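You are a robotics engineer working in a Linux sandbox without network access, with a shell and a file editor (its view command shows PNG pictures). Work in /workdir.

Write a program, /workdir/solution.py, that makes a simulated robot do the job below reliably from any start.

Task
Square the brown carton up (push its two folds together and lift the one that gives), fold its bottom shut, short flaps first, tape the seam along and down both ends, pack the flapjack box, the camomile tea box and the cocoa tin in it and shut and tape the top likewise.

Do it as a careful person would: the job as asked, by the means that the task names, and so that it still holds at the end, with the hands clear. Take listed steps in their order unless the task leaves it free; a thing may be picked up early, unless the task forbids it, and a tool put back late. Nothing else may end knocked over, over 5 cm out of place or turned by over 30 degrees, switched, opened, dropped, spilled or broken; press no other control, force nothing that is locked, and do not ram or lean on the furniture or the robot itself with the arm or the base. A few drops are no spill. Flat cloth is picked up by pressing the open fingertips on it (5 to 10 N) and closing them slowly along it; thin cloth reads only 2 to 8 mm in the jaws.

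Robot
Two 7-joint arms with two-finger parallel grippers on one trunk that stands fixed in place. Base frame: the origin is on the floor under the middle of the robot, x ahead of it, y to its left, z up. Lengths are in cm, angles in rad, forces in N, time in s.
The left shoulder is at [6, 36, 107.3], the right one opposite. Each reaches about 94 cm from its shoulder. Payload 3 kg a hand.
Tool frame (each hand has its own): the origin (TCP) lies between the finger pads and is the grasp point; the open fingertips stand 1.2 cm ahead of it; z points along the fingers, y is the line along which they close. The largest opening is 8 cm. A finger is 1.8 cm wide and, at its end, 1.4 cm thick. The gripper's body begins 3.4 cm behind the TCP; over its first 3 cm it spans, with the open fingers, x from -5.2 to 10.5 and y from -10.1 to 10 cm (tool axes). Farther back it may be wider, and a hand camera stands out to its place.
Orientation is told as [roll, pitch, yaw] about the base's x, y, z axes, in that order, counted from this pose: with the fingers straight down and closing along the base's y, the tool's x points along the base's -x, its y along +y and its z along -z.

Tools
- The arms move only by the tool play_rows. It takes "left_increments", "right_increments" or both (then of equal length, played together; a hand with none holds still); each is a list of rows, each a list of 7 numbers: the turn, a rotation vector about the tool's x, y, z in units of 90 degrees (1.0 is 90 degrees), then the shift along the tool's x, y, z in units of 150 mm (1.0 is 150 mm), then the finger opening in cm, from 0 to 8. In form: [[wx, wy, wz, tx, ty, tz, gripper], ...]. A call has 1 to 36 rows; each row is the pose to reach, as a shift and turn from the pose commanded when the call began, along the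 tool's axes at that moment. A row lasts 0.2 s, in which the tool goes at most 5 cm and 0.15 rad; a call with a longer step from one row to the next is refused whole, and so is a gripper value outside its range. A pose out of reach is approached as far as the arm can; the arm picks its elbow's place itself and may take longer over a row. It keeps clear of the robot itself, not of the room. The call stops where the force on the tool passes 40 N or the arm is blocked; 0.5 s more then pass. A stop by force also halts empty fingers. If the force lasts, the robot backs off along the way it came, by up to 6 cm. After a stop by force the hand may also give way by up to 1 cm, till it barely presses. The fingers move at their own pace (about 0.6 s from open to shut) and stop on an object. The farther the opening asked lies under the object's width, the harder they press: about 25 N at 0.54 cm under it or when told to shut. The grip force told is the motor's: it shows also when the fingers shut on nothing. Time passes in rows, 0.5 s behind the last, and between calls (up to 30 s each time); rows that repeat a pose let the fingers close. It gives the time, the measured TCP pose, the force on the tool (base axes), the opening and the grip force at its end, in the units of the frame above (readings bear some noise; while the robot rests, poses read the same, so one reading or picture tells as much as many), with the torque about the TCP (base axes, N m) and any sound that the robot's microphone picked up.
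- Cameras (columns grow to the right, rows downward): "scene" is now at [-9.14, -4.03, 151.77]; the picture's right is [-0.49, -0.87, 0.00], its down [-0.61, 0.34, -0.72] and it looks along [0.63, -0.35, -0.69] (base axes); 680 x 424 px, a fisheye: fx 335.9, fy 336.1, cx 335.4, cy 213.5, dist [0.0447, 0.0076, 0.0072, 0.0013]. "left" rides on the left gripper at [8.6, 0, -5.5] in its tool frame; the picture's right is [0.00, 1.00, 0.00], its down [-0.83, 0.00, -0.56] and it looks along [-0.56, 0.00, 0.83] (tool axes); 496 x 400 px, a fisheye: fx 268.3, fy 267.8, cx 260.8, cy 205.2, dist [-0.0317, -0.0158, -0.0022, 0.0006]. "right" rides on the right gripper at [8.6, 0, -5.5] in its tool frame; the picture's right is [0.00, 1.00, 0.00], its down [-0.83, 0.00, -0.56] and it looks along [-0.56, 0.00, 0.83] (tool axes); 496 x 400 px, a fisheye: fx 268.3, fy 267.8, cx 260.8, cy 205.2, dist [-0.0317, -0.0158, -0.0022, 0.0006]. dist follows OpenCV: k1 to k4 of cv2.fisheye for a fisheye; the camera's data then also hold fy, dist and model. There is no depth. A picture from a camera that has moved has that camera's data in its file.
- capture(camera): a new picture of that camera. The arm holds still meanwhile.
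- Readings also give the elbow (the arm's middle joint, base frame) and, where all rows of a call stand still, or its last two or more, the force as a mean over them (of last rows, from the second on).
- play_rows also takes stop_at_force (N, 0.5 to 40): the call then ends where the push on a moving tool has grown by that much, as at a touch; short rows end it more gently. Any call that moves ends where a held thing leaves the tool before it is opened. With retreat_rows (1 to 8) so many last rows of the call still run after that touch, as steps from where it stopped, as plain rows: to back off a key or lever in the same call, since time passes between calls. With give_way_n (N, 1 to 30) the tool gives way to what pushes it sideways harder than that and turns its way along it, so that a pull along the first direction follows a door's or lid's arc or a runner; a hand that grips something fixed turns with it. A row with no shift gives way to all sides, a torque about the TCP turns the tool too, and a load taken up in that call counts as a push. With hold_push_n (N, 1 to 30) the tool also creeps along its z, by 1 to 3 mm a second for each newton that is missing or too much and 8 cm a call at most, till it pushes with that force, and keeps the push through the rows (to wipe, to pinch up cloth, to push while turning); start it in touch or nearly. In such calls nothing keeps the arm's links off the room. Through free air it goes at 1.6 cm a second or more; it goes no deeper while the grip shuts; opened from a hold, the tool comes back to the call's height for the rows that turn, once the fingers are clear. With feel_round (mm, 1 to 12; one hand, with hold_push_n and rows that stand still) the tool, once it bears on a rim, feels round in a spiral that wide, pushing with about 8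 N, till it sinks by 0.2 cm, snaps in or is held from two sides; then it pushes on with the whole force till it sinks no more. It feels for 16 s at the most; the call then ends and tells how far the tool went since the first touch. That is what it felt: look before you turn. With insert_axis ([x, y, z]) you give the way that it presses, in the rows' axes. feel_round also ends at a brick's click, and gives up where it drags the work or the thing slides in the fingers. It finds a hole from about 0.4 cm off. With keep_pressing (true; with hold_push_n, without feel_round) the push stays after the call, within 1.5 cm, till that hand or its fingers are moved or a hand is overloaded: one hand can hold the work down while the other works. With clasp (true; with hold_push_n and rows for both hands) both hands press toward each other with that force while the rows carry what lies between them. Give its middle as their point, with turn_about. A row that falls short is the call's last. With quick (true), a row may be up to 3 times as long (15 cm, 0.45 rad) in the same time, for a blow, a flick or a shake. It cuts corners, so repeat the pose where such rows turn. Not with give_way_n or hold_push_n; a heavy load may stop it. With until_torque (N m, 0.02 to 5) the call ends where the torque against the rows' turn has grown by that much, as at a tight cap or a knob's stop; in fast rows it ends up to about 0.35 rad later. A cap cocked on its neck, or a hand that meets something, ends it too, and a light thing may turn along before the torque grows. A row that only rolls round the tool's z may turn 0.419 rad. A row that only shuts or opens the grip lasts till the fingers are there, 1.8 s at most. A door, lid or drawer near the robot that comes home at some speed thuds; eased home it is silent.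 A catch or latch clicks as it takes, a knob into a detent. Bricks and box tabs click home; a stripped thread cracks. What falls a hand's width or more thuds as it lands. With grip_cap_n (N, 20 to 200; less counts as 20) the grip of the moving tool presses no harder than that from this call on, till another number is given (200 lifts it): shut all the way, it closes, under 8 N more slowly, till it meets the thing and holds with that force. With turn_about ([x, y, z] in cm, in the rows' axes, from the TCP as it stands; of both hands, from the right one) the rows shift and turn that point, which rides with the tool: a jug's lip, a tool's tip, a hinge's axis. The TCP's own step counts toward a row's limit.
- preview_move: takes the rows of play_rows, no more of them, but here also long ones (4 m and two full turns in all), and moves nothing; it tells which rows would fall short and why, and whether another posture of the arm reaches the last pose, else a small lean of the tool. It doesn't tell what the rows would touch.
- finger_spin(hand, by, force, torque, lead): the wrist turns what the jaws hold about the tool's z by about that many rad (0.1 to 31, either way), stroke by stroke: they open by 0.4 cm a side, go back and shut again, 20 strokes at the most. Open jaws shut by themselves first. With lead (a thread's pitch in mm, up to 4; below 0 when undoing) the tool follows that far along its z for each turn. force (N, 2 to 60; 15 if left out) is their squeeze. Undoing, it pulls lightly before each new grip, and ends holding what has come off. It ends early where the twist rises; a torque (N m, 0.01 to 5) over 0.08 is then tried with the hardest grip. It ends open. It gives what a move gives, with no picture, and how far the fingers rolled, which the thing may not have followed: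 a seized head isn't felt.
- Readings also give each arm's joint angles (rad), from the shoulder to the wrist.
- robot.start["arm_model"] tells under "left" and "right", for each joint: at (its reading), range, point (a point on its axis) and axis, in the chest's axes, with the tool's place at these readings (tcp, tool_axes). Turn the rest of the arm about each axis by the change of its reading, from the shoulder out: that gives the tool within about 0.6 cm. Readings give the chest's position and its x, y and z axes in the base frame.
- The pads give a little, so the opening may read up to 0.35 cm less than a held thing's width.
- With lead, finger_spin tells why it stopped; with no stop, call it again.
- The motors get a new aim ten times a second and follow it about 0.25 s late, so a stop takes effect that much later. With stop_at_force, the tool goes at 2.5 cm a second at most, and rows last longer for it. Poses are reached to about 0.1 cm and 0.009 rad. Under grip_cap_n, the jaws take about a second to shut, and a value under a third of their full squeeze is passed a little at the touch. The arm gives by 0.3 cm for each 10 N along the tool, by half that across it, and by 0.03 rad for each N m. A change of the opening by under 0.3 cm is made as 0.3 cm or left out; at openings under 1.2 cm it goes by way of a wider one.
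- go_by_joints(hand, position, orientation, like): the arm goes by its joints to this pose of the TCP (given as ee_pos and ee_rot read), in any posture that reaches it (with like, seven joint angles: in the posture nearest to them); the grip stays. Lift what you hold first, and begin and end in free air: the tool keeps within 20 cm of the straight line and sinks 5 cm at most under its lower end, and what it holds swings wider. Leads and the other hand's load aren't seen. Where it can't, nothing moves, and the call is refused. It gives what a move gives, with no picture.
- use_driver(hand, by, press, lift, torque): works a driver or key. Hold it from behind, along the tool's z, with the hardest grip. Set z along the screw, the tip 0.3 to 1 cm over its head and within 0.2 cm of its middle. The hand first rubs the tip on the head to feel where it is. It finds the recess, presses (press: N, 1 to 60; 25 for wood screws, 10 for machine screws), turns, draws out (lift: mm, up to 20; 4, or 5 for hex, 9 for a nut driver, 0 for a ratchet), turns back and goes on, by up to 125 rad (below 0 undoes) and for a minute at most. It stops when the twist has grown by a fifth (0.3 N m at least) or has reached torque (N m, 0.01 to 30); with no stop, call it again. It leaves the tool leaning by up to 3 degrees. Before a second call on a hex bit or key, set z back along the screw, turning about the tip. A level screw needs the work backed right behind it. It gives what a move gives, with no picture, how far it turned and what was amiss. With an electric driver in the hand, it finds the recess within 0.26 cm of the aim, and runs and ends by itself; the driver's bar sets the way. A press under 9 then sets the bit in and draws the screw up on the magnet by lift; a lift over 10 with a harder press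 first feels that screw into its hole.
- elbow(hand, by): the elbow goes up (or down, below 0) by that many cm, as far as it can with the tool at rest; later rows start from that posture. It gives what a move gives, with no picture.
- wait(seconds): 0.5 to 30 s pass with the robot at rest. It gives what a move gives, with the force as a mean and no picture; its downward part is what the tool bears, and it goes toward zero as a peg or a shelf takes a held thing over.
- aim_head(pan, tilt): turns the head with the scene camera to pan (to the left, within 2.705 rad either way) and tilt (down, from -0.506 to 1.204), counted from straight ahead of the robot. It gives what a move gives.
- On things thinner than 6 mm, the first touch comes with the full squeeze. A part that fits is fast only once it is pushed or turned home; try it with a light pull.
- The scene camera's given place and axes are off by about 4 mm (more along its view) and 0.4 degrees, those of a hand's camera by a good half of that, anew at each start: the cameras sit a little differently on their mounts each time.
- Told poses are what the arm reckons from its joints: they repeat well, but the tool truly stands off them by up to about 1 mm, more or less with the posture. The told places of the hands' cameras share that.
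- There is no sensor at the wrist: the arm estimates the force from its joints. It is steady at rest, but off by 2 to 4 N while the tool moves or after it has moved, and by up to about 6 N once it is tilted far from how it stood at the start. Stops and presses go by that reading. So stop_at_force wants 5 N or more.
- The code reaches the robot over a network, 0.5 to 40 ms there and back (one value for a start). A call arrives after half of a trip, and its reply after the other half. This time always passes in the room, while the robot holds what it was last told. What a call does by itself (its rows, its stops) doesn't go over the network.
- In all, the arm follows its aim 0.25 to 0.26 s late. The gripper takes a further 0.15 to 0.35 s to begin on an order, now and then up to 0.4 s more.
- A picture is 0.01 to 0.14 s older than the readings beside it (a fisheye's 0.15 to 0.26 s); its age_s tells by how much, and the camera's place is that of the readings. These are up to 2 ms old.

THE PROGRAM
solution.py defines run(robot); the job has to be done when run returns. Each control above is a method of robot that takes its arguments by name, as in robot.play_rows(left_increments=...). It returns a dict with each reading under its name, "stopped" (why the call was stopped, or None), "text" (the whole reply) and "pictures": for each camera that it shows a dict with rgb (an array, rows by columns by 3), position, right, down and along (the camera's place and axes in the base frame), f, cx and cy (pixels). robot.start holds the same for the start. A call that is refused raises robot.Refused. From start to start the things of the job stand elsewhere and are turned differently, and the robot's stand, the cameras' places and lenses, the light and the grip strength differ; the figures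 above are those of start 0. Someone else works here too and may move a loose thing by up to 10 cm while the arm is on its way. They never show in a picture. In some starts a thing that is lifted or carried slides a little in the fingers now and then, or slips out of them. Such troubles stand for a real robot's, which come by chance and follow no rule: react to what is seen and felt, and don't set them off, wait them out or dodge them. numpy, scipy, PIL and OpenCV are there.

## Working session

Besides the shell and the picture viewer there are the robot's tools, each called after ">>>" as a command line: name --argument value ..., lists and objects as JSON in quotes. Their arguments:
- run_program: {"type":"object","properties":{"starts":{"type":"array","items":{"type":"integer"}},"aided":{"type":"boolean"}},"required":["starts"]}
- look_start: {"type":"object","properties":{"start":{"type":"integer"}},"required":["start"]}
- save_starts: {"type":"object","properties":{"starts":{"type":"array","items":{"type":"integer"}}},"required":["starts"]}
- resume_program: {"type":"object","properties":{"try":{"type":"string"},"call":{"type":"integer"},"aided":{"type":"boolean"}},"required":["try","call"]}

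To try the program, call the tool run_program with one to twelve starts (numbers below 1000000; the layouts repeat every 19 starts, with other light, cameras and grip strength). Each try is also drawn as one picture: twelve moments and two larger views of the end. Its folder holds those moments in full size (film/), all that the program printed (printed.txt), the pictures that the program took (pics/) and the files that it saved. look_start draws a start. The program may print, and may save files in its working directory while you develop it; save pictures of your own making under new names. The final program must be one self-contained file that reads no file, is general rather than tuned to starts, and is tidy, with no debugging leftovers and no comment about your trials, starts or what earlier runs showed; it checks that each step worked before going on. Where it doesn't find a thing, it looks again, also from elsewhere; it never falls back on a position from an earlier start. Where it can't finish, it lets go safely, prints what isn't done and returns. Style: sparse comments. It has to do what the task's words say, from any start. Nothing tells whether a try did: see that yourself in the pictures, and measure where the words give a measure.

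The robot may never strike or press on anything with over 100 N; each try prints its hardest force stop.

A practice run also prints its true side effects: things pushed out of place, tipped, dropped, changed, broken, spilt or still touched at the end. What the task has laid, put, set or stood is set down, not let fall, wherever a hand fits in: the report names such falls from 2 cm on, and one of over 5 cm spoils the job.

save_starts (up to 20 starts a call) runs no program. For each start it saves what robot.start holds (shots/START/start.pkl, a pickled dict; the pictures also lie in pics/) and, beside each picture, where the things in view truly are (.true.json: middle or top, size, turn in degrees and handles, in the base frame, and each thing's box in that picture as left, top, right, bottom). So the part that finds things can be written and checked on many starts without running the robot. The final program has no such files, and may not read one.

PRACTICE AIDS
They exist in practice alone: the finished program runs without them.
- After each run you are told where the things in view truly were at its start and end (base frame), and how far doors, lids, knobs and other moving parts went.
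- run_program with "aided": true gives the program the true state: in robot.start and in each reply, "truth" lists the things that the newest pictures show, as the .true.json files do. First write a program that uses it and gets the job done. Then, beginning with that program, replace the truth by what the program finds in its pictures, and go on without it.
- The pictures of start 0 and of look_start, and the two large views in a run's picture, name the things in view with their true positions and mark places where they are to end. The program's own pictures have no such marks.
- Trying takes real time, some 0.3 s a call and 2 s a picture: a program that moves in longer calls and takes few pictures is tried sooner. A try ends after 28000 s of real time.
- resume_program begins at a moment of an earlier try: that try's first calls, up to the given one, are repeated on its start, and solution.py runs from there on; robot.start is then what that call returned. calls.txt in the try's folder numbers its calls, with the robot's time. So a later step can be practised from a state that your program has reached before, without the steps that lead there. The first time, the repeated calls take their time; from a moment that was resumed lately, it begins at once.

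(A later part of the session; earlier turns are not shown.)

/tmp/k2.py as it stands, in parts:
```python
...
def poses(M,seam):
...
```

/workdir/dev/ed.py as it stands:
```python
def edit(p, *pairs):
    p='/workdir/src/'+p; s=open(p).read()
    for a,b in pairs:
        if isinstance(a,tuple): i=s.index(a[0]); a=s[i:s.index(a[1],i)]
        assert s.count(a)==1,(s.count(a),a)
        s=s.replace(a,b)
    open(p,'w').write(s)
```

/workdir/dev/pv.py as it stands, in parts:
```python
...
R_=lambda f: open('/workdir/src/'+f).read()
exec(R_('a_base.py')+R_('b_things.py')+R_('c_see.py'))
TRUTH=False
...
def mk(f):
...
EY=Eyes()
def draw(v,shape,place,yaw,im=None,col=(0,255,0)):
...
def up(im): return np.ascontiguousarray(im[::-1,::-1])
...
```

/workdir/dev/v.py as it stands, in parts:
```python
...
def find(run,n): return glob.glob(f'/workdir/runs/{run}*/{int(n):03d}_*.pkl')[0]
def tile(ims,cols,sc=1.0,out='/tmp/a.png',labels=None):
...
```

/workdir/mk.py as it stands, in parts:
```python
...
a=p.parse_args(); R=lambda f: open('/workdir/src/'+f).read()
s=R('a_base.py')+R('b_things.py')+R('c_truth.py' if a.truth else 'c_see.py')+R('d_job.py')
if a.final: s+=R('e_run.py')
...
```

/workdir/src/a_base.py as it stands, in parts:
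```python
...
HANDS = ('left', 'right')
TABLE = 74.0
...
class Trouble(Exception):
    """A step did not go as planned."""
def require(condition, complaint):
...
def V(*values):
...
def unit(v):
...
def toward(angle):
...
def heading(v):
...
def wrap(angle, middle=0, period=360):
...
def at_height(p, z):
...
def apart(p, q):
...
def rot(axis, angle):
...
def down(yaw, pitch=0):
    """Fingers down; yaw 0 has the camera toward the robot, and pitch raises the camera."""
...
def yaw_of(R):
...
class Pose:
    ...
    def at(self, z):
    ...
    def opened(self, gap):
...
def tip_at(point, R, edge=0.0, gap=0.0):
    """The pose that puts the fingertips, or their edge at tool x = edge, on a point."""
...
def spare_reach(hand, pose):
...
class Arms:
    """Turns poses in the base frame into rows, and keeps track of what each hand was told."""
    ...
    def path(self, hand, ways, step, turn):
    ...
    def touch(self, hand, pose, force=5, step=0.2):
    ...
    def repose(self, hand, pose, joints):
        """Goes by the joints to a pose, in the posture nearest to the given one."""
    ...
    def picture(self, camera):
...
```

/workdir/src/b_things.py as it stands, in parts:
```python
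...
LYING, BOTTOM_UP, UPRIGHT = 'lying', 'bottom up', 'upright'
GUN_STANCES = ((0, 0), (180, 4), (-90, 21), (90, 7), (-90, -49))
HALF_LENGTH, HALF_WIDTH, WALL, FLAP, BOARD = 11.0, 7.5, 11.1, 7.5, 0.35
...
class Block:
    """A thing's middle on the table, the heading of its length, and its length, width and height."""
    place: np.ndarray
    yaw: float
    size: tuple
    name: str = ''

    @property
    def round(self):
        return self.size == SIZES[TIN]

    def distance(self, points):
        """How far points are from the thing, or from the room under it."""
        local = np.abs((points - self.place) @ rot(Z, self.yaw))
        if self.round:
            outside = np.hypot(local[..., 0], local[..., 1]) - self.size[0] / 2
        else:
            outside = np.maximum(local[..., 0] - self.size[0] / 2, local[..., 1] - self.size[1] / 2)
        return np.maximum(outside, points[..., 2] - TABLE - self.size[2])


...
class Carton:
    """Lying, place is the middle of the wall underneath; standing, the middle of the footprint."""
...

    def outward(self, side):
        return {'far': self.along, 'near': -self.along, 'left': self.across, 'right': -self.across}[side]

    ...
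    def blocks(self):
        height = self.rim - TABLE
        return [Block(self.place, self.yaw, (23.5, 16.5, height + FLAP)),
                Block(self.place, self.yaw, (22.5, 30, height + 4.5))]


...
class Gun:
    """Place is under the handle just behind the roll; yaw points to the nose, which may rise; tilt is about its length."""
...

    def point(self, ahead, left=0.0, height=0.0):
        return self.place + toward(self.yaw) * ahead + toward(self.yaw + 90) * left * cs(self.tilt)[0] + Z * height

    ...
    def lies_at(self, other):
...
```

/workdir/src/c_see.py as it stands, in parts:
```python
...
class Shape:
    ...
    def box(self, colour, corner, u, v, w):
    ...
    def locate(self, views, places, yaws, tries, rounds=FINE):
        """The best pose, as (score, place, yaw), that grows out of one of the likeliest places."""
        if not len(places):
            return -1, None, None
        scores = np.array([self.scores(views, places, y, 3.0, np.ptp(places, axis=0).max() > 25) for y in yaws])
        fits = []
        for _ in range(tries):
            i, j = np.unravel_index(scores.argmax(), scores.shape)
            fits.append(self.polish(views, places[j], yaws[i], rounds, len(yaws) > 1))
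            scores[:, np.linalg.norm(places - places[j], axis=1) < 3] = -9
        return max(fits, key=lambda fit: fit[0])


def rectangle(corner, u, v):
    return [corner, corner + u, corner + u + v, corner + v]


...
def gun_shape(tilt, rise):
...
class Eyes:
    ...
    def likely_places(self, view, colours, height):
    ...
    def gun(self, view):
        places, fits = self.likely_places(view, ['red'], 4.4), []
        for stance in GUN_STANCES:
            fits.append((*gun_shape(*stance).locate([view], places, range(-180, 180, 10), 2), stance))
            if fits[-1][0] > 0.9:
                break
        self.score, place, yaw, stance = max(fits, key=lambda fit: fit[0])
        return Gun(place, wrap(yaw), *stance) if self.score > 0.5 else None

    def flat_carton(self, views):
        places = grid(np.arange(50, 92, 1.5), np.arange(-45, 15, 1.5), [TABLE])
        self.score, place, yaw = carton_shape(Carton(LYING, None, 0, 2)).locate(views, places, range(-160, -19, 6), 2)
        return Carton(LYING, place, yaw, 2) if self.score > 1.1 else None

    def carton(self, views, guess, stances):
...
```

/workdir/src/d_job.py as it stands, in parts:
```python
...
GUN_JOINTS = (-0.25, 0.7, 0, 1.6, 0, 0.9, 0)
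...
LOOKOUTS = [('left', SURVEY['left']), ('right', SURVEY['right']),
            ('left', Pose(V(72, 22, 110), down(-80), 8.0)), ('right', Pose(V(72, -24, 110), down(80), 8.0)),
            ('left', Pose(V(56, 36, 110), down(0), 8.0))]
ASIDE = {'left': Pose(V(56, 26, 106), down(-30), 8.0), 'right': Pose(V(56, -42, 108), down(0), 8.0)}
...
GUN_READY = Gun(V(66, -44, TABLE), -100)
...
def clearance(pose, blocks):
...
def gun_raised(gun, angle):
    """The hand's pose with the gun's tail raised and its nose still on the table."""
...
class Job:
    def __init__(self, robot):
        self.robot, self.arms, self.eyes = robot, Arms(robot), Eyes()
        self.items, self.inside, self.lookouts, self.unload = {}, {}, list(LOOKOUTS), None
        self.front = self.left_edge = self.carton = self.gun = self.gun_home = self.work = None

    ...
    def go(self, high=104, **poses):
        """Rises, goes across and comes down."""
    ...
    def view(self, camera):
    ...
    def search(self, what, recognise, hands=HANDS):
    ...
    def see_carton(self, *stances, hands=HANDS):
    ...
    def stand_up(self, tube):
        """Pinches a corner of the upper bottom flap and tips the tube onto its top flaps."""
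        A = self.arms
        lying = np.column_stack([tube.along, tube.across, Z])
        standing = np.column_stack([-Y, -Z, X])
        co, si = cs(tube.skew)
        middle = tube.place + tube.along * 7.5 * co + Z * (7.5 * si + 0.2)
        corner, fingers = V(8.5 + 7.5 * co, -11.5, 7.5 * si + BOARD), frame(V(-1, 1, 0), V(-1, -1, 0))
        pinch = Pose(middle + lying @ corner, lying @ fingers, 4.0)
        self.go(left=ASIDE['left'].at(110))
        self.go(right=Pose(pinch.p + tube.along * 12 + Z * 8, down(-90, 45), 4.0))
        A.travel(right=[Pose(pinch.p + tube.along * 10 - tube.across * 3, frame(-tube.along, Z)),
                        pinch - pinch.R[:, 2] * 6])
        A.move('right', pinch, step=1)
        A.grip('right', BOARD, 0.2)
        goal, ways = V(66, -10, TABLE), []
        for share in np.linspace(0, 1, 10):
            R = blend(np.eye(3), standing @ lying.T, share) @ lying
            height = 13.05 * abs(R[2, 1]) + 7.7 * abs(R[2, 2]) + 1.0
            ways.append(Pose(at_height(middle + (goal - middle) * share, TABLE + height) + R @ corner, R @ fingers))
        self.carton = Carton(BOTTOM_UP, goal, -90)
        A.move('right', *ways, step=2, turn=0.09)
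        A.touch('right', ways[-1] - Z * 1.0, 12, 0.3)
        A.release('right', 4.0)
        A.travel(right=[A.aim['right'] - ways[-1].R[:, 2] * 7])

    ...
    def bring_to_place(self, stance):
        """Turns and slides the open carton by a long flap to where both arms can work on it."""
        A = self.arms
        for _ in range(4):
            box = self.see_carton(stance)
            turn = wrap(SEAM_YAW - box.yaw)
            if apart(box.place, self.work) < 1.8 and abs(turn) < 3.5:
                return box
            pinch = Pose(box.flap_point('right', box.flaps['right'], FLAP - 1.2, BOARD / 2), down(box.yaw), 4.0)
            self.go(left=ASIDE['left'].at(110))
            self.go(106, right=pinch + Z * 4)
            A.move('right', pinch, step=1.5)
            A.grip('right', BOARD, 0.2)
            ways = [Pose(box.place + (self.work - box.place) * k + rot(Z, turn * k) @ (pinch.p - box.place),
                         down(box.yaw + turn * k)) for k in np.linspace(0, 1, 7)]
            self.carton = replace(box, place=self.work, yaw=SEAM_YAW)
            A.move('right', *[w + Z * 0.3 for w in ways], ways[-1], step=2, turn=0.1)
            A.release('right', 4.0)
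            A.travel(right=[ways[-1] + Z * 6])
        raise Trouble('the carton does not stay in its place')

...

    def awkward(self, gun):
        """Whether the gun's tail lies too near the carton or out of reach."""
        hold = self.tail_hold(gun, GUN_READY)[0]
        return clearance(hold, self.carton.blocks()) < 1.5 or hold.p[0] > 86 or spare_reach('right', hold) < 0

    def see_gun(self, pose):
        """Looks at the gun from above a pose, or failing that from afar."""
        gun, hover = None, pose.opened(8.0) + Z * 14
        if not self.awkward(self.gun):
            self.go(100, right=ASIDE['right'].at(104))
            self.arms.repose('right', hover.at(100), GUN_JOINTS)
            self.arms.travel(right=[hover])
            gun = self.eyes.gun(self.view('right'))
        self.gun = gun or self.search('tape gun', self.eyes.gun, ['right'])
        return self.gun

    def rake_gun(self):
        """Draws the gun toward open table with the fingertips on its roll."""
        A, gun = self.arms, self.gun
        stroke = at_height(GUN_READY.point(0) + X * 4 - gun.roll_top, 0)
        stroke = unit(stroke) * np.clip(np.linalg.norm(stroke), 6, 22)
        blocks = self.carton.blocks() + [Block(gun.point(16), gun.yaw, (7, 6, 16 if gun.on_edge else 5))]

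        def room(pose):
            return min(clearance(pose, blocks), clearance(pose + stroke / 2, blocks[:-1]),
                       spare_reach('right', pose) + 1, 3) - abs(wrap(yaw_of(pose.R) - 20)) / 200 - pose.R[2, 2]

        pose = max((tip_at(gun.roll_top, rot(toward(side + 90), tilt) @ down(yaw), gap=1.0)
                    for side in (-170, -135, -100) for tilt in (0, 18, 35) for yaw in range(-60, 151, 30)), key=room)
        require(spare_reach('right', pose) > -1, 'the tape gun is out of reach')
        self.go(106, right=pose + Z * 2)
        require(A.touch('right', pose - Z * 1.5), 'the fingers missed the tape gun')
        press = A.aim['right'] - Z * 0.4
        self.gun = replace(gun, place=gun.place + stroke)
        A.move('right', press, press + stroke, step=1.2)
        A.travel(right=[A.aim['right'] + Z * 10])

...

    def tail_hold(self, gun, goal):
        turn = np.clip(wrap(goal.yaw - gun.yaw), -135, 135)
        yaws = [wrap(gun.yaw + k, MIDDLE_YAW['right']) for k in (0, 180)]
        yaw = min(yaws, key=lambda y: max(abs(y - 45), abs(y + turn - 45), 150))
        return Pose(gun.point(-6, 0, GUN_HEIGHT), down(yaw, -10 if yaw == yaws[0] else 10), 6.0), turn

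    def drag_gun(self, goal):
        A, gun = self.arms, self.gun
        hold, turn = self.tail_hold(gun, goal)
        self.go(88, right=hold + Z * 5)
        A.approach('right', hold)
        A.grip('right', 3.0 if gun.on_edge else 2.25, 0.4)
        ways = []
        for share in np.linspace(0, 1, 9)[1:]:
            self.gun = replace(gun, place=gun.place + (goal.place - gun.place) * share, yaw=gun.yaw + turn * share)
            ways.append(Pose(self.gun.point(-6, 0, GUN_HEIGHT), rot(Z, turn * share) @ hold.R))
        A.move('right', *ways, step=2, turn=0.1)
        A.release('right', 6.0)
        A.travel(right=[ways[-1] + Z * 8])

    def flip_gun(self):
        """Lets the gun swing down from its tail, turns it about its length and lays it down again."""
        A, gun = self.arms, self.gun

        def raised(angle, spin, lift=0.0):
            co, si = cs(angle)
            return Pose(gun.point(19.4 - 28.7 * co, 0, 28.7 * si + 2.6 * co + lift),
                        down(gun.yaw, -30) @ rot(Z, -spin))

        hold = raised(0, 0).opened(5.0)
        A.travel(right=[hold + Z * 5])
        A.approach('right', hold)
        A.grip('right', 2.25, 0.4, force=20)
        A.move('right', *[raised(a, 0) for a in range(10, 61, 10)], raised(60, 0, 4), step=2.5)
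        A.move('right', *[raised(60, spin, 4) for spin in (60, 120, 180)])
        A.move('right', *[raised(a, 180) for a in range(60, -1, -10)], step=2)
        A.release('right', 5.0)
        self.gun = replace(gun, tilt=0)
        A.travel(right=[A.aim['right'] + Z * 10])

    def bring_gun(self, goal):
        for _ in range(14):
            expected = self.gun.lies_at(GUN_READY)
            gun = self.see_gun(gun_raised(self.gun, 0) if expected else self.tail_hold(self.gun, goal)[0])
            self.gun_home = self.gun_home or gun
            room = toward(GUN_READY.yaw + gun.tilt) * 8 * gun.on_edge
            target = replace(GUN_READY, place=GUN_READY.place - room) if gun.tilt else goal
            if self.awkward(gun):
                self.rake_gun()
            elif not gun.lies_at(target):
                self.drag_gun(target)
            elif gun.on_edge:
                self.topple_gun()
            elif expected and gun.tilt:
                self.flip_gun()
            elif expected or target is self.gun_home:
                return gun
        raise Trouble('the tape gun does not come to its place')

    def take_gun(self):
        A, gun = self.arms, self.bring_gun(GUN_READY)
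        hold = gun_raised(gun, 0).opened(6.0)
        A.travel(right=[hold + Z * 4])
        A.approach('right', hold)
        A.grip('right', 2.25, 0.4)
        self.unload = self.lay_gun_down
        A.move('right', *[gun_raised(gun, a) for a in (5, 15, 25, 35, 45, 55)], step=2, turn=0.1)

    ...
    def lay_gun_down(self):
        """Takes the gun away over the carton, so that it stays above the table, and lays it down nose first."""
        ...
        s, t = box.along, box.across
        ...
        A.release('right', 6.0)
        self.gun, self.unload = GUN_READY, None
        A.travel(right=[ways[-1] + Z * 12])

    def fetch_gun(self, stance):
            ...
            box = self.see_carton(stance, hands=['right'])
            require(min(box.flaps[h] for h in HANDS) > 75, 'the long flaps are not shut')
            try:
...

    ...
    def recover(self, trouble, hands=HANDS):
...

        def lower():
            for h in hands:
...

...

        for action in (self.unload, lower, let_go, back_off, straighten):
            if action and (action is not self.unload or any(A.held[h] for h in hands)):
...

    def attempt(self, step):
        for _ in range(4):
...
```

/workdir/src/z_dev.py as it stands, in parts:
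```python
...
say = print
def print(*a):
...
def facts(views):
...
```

```bash
cd /workdir; cat > /tmp/t.py <<'EOF'
exec(open('/workdir/dev/pv.py').read())
v=mk(find('067_start17',295)); print(facts([v])['red tape gun'])
pl=EY.likely_places(v,['red'],4.4); best=[]
for k in [(t,r) for t in (-90,90) for r in (-60,-50,-40,-30,-20,-10)]:
    sc,p,y=gun_shape(*k).locate([v],pl,range(-180,180,10),3); best.append((sc,k,p,y)); print(k,'%.2f'%sc,p,y)
sc,k,p,y=max(best,key=lambda b:b[0])
tile([up(draw(v,gun_shape(*k),p,y))[100:300,100:400], up(v.pic['rgb'])[100:300,100:400]],2,2.5)
EOF
python /tmp/t.py
```

```text
{'name': 'red tape gun', 'centre': [77.6, -8.1, 82.7], 'size': [30.7, 12.5, 5.8], 'yaw': 167.0, 'tilt': 90, 'foot_top_z': [67.1, 98.3], 'handles': [[82.4, -9.1, 90.8]]}
(-90, -60) 0.01 [97.8  6.4 74. ] 27.05
(-90, -50) 0.32 [ 77.2 -12.1  74. ] 72.65
(-90, -40) 0.37 [77.9 -9.8 74. ] 47.15
(-90, -30) 0.28 [81.9 -6.6 74. ] 40.35
(-90, -20) 0.76 [82.1 -5.  74. ] -162.45000000000002
(-90, -10) 0.71 [81.4 -4.2 74. ] -156.85
(90, -60) 0.30 [90.2 -1.7 74. ] -158.35000000000002
(90, -50) 0.33 [82.  -6.9 74. ] -173.1
(90, -40) 0.34 [81.4 -5.9 74. ] -163.7
(90, -30) 0.36 [81.6 -4.3 74. ] -155.75
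(90, -20) 0.36 [80.  -4.4 74. ] -150.8
(90, -10) 0.40 [96.6  8.6 74. ] 36.45
```

View /tmp/a.png

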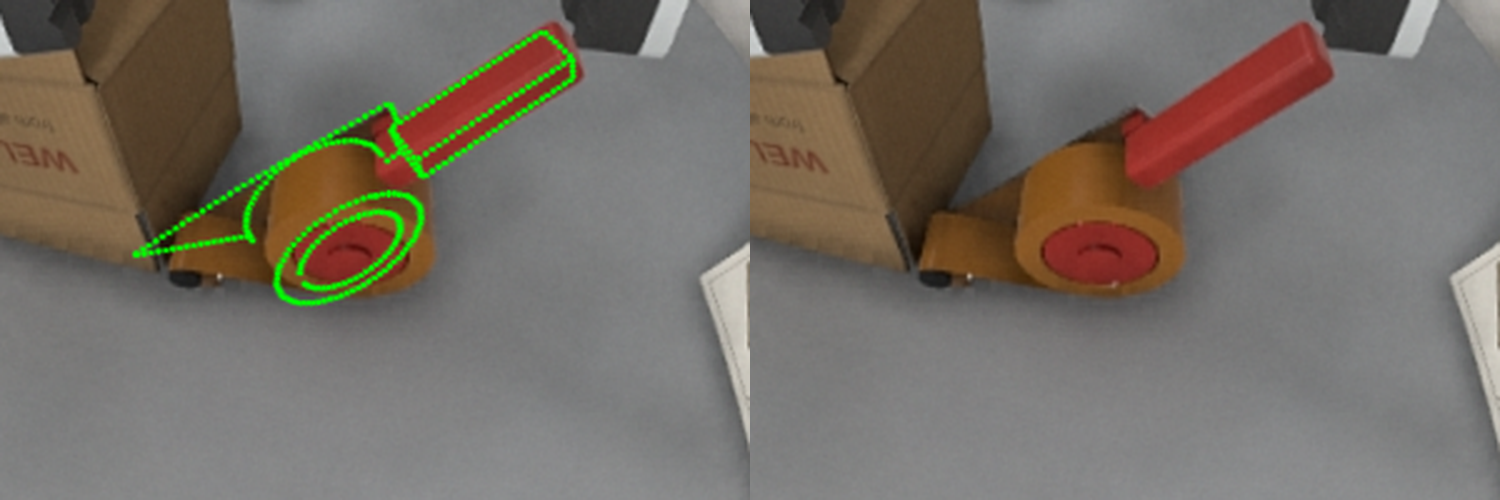

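```bash
cd /workdir; cat > /tmp/e1.py <<'EOF'
exec(open('dev/ed.py').read())
edit('c_see.py',
(("        places, fits = self.likely_places(view, ['red'], 4.4), []", "    def flat_carton"), '''        fits = []
        for tilt, rise in GUN_STANCES:
            places = self.likely_places(view, ['red'], 18 if rise < 0 else 4.4)
            fits.append((*gun_shape(tilt, rise).locate([view], places, range(-180, 180, 10), 2), tilt, rise))
            if fits[-1][0] > 1.0:
                break
        self.score, place, yaw, tilt, rise = max(fits, key=lambda fit: fit[0])
        distinct = self.score > 0.5 and sum(fit[0] > self.score - 0.3 for fit in fits) == 1
        return Gun(place, wrap(yaw), tilt, rise) if distinct or self.score > 0.7 else None

'''))
edit('d_job.py',
(("    def awkward(self, gun):", "    def see_gun"), '''    def awkward(self, gun):
        """Whether the gun stands on edge, or its tail lies too near the carton or out of reach."""
        hold = self.tail_hold(gun, GUN_READY)[0]
        return (gun.on_edge or clearance(hold, self.carton.blocks()) < 1.5 or
                hold.p[0] > 86 or spare_reach('right', hold) < 0)

'''),
(("    def rake_gun(self):", "    def tail_hold"), '''    def poke(self, start, end):
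        """Brings the right fingertips above a point, leaning so that they can go on to another; gives both poses."""
        blocks = self.carton.blocks()

        def ease(R):
            first, last = tip_at(start, R), tip_at(end, R)
            room = min(clearance(first, blocks + self.gun.blocks()) + 1, clearance(last, blocks),
                       spare_reach('right', first + Z * 4), spare_reach('right', last), 2)
            return room - abs(wrap(yaw_of(R) - 20)) / 200 - R[2, 2]

        R = max((rot(toward(side + 90), tilt) @ down(yaw) for side in (-175, -140, -105)
                 for tilt in (0, 15, 30, 42) for yaw in range(-75, 166, 15)), key=ease)
        first = tip_at(start, R)
        require(spare_reach('right', first) > -1, 'the tape gun is out of reach')
        self.go(100, right=first + Z * 4 - R[:, 2] * 10)
        self.arms.travel(2, right=[first + Z * 4, first + Z * 1.5])
        return first, tip_at(end, R)

    def rake_gun(self):
        """Draws a flat gun toward open table with the fingertips on its plate or handle."""
        A, gun = self.arms, self.gun
        spot = gun.point(7.6, 1, 5.5) if gun.tilt else gun.point(-2, 0, 4.6)
        stroke = at_height(GUN_READY.point(0) + X * 4 - spot, 0)
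        stroke = unit(stroke) * np.clip(np.linalg.norm(stroke), 6, 22)
        require(A.touch('right', self.poke(spot, spot + stroke)[0] - Z * 1.8), 'the fingers missed the tape gun')
        press = A.aim['right'] - Z * 0.4
        self.gun = replace(gun, place=gun.place + stroke)
        A.move('right', press, press + stroke, step=1.2)
        A.travel(right=[A.aim['right'] + Z * 10])

    def topple_gun(self):
        """Tips a gun that stands on edge toward open table."""
        gun = self.gun
        top = gun.point(7.6, 0, 10.9)
        way = min((toward(gun.yaw + k) for k in (90, -90)), key=lambda w: apart(top + w, GUN_READY.point(0, 4)))
        first, last = self.poke(top - way * 5.5 - Z * 2.8, top + way * 4)
        self.arms.move('right', first, last, step=0.8)
        self.gun = Gun(gun.place + way * 9, gun.yaw)
        self.arms.travel(right=[last + Z * 10])

'''),
("3.0 if gun.on_edge else 2.25", "2.25"),
(("            room = toward(GUN_READY.yaw + gun.tilt)", "            elif expected and gun.tilt:"), '''            target = GUN_READY if gun.tilt else goal
            if gun.on_edge:
                self.topple_gun()
            elif self.awkward(gun):
                self.rake_gun()
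            elif not gun.lies_at(target):
                self.drag_gun(target)
'''),
("        self.gun = replace(gun, tilt=0)\n", "        self.gun = Gun(gun.place, gun.yaw)\n"),
("7.7 * abs(R[2, 2]) + 1.0\n", "7.7 * abs(R[2, 2]) + 1.0 + 1.5 * share\n"),
("A.touch('right', ways[-1] - Z * 1.0, 12, 0.3)", "A.touch('right', ways[-1] - Z * 2.5, 12, 0.3)"),
)
edit('b_things.py',(("    @property\n    def roll_top", "    def point(self, ahead"), ""))
EOF
python /tmp/e1.py; grep -n "roll_top" src/*.py; sed -i 's/pl=EY.likely_places(v,\[.red.\],4.4); //; s/locate(\[v\],pl,/locate([v],EY.likely_places(v,["red"],18 if k[1]<0 else 4.4),/' dev/t_gun.py; python dev/t_gun.py 067_start17:292 295 147 067_start18:265 281
cat > /tmp/t.py <<'EOF'
exec(open('/workdir/dev/pv.py').read()); exec(R_('d_job.py'))
class A0:
    aim={'right':ASIDE['right']}
    def travel(s,*a,**k): pass
    def move(s,*a,**k): pass
j=Job.__new__(Job); j.arms=A0(); j.carton=Carton(BOTTOM_UP,V(62,-3,74),-28)
p0=Job.poke
def poke(s,a,b):
    f,l=p0(s,a,b); B=s.carton.blocks()
    print('  way',heading(b-a).round(),'yaw %.0f tilt %.0f'%(wrap(yaw_of(f.R)),np.degrees(np.arccos(-f.R[2,2]))),'clear carton %.1f %.1f gun %.1f reach %.1f'%(clearance(f,B),clearance(l,B),clearance(f,s.gun.blocks()),spare_reach('right',f+Z*4))); return f,l
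Job.poke=poke
for g in [(94,-20.6,160,21),(88,-27.6,113,21),(92.7,-27.6,135,21),(72.4,-26.3,164,21),(70,-29,146,21),(83,-9,167,-49),(66,-40,-110,21),(89.4,-16.6,152,21)]:
    j.gun=Gun(V(g[0],g[1],74),g[2],-90,g[3]); print(g)
    try: j.topple_gun()
    except Trouble as t: print(t)
EOF
python /tmp/t.py
```

```text
067_start17/292 0.55 0.24 0.36 0.27 1.04 best (-90, -49) no truth 3s
067_start17/295 0.56 0.22 0.56 0.26 1.15 best (-90, -49) true 90 err 1.1,-1.6 -0.3 3s
067_start17/147 0.42 0.37 0.91 0.36 0.24 best (-90, 21) no truth 3s
067_start18/265 0.56 0.45 0.96 0.37 0.10 best (-90, 21) no truth 3s
067_start18/281 0.52 0.33 0.51 0.40 -0.22 best (0, 0) true 90 err -0.3,1.2 -14.6 3s
(94, -20.6, 160, 21)
  way -110.0 yaw 60 tilt 30 clear carton 5.7 7.0 gun 0.4 reach 2.7
(88, -27.6, 113, 21)
  way -157.0 yaw 0 tilt 30 clear carton 8.1 3.7 gun 0.1 reach 3.5
(92.7, -27.6, 135, 21)
  way -135.0 yaw 30 tilt 30 clear carton 7.9 7.7 gun 0.4 reach 2.3
(72.4, -26.3, 164, 21)
  way -106.0 yaw 60 tilt 42 clear carton -1.3 5.5 gun -0.8 reach 22.4
(70, -29, 146, 21)
  way -124.0 yaw 75 tilt 30 clear carton -1.0 5.2 gun -1.2 reach 21.4
(83, -9, 167, -49)
  way -103.0 yaw 135 tilt 30 clear carton -3.5 -1.5 gun -2.6 reach 7.4
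(66, -40, -110, 21)
  way -20.0 yaw -15 tilt 15 clear carton 8.3 11.1 gun 1.3 reach 32.0
(89.4, -16.6, 152, 21)
  way -118.0 yaw 45 tilt 15 clear carton 0.6 0.6 gun 0.5 reach 0.9
```

```bash
cd /workdir; cat > /tmp/e1.py <<'EOF'
exec(open('dev/ed.py').read())
edit('b_things.py',
("    def outward(self, side):", '''    @property
    def shut(self):
        """How far both long flaps are folded in."""
        return min(self.flaps.get(side, 0) for side in HANDS)

    def outward(self, side):'''),
("        height = self.rim - TABLE\n        return [Block(self.place, self.yaw, (23.5, 16.5, height + FLAP)),", "        height = self.rim - TABLE\n        if self.shut > 75:\n            return [Block(self.place, self.yaw, (23.5, 16.5, height + 1))]\n        return [Block(self.place, self.yaw, (23.5, 16.5, height + FLAP)),"))
s=open('/workdir/src/d_job.py').read().replace('min(box.flaps[h] for h in HANDS)','box.shut'); open('/workdir/src/d_job.py','w').write(s)
edit('d_job.py',
(("    def see_gun(self, pose):", "    def poke"), '''    def see_gun(self, pose):
        """Looks at the gun from above a pose, or failing that from afar."""
        gun = None
        if pose:
            hover = pose.opened(8.0) + Z * 14
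            self.go(100, right=ASIDE['right'].at(104))
            self.arms.repose('right', hover.at(100), GUN_JOINTS)
            self.arms.travel(right=[hover])
            gun = self.eyes.gun(self.view('right'))
        self.gun = gun or self.search('tape gun', self.eyes.gun, ['right'])
        return self.gun

'''),
(("            expected = self.gun.lies_at(GUN_READY)", "            self.gun_home ="), '''            gun = self.gun or self.see_gun(None)
            ready = gun.lies_at(GUN_READY)
            pose = gun_raised(gun, 0) if ready else self.tail_hold(gun, goal)[0]
            gun = self.see_gun(None if self.awkward(gun) else pose)
'''),
("elif expected and gun.tilt:", "elif ready and gun.tilt:"),
("elif expected or target is", "elif ready or target is"),
("        self.unload = self.lay_gun_down\n", "        self.gun = None\n"),
("        self.gun, self.unload = GUN_READY, None\n", "        self.gun = GUN_READY\n"),
("self.items, self.inside, self.lookouts, self.unload = {}, {}, list(LOOKOUTS), None", "self.items, self.inside, self.lookouts = {}, {}, list(LOOKOUTS)"),
("        def lower():", "        def unload():\n            if 'right' in hands and A.held['right'] and not self.gun:\n                self.lay_gun_down()\n\n        def lower():"),
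(("        for action in (self.unload,", "    def attempt"), '''        for action in (unload, lower, let_go, back_off, straighten):
            with suppress(Trouble, self.robot.Refused):
                action()

'''),
("        for _ in range(4):\n            box = self.see_carton(stance)\n            if box.shut > 80", "        for _ in range(4):\n            if not self.gun:\n                self.bring_gun(GUN_READY)\n            box = self.see_carton(stance)\n            if box.shut > 80"),
)
EOF
python /tmp/e1.py; grep -n "unload" src/*.py | cut -c1-120
cat > dev/x_drop2.py <<'EOF'
_play = Arms.play; DROPS = {}
def play(A, ways, step=4.0, turn=0.14, **o):
    fn = traceback.extract_stack()[-3].name
    first = fn != 'lay_gun_down' or len(ways['right']) == 4 if 'right' in ways else False
    if A.held['right'] and first and DROPS.get(fn):
        share = DROPS[fn].pop(0)
        if share:
            P = A.path('right', ways['right'], step, turn); n = max(1, int(len(P) * share)); A.held['right'] = 0
            _play(A, {'right': P[:n] + [P[n - 1].opened(6.0), P[n - 1], P[n - 1]]}, step * 1.01, turn * 1.01)
            g = facts([A.picture('scene')]).get('red tape gun', {})
            say('drop', fn[:3], '%.2f' % share, *[g.get(q) for q in ('centre', 'yaw', 'tilt')])
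            raise Trouble('drop')
    return _play(A, ways, step, turn, **o)
Arms.play = play
_steps = Job.steps
def steps(self):
    rng = np.random.default_rng(int(self.robot.start['left_ee_pos'][0] * 100))
    DROPS.update(fetch_gun=[rng.uniform(.1, 1), 0, rng.uniform(.1, 1)], lay_gun_down=[0, rng.uniform(.15, 1)])
    return _steps(self)
Job.steps = steps
EOF
python mk.py --extra dev/x_drop2.py --tries 4
```

```text
src/d_job.py:835:        def unload():
src/d_job.py:857:        for action in (unload, lower, let_go, back_off, straighten):
src/z_dev.py:141:            state = repr({k: v for k, v in vars(job).items() if k not in ('robot', 'arms', 'eyes', 'vie
```

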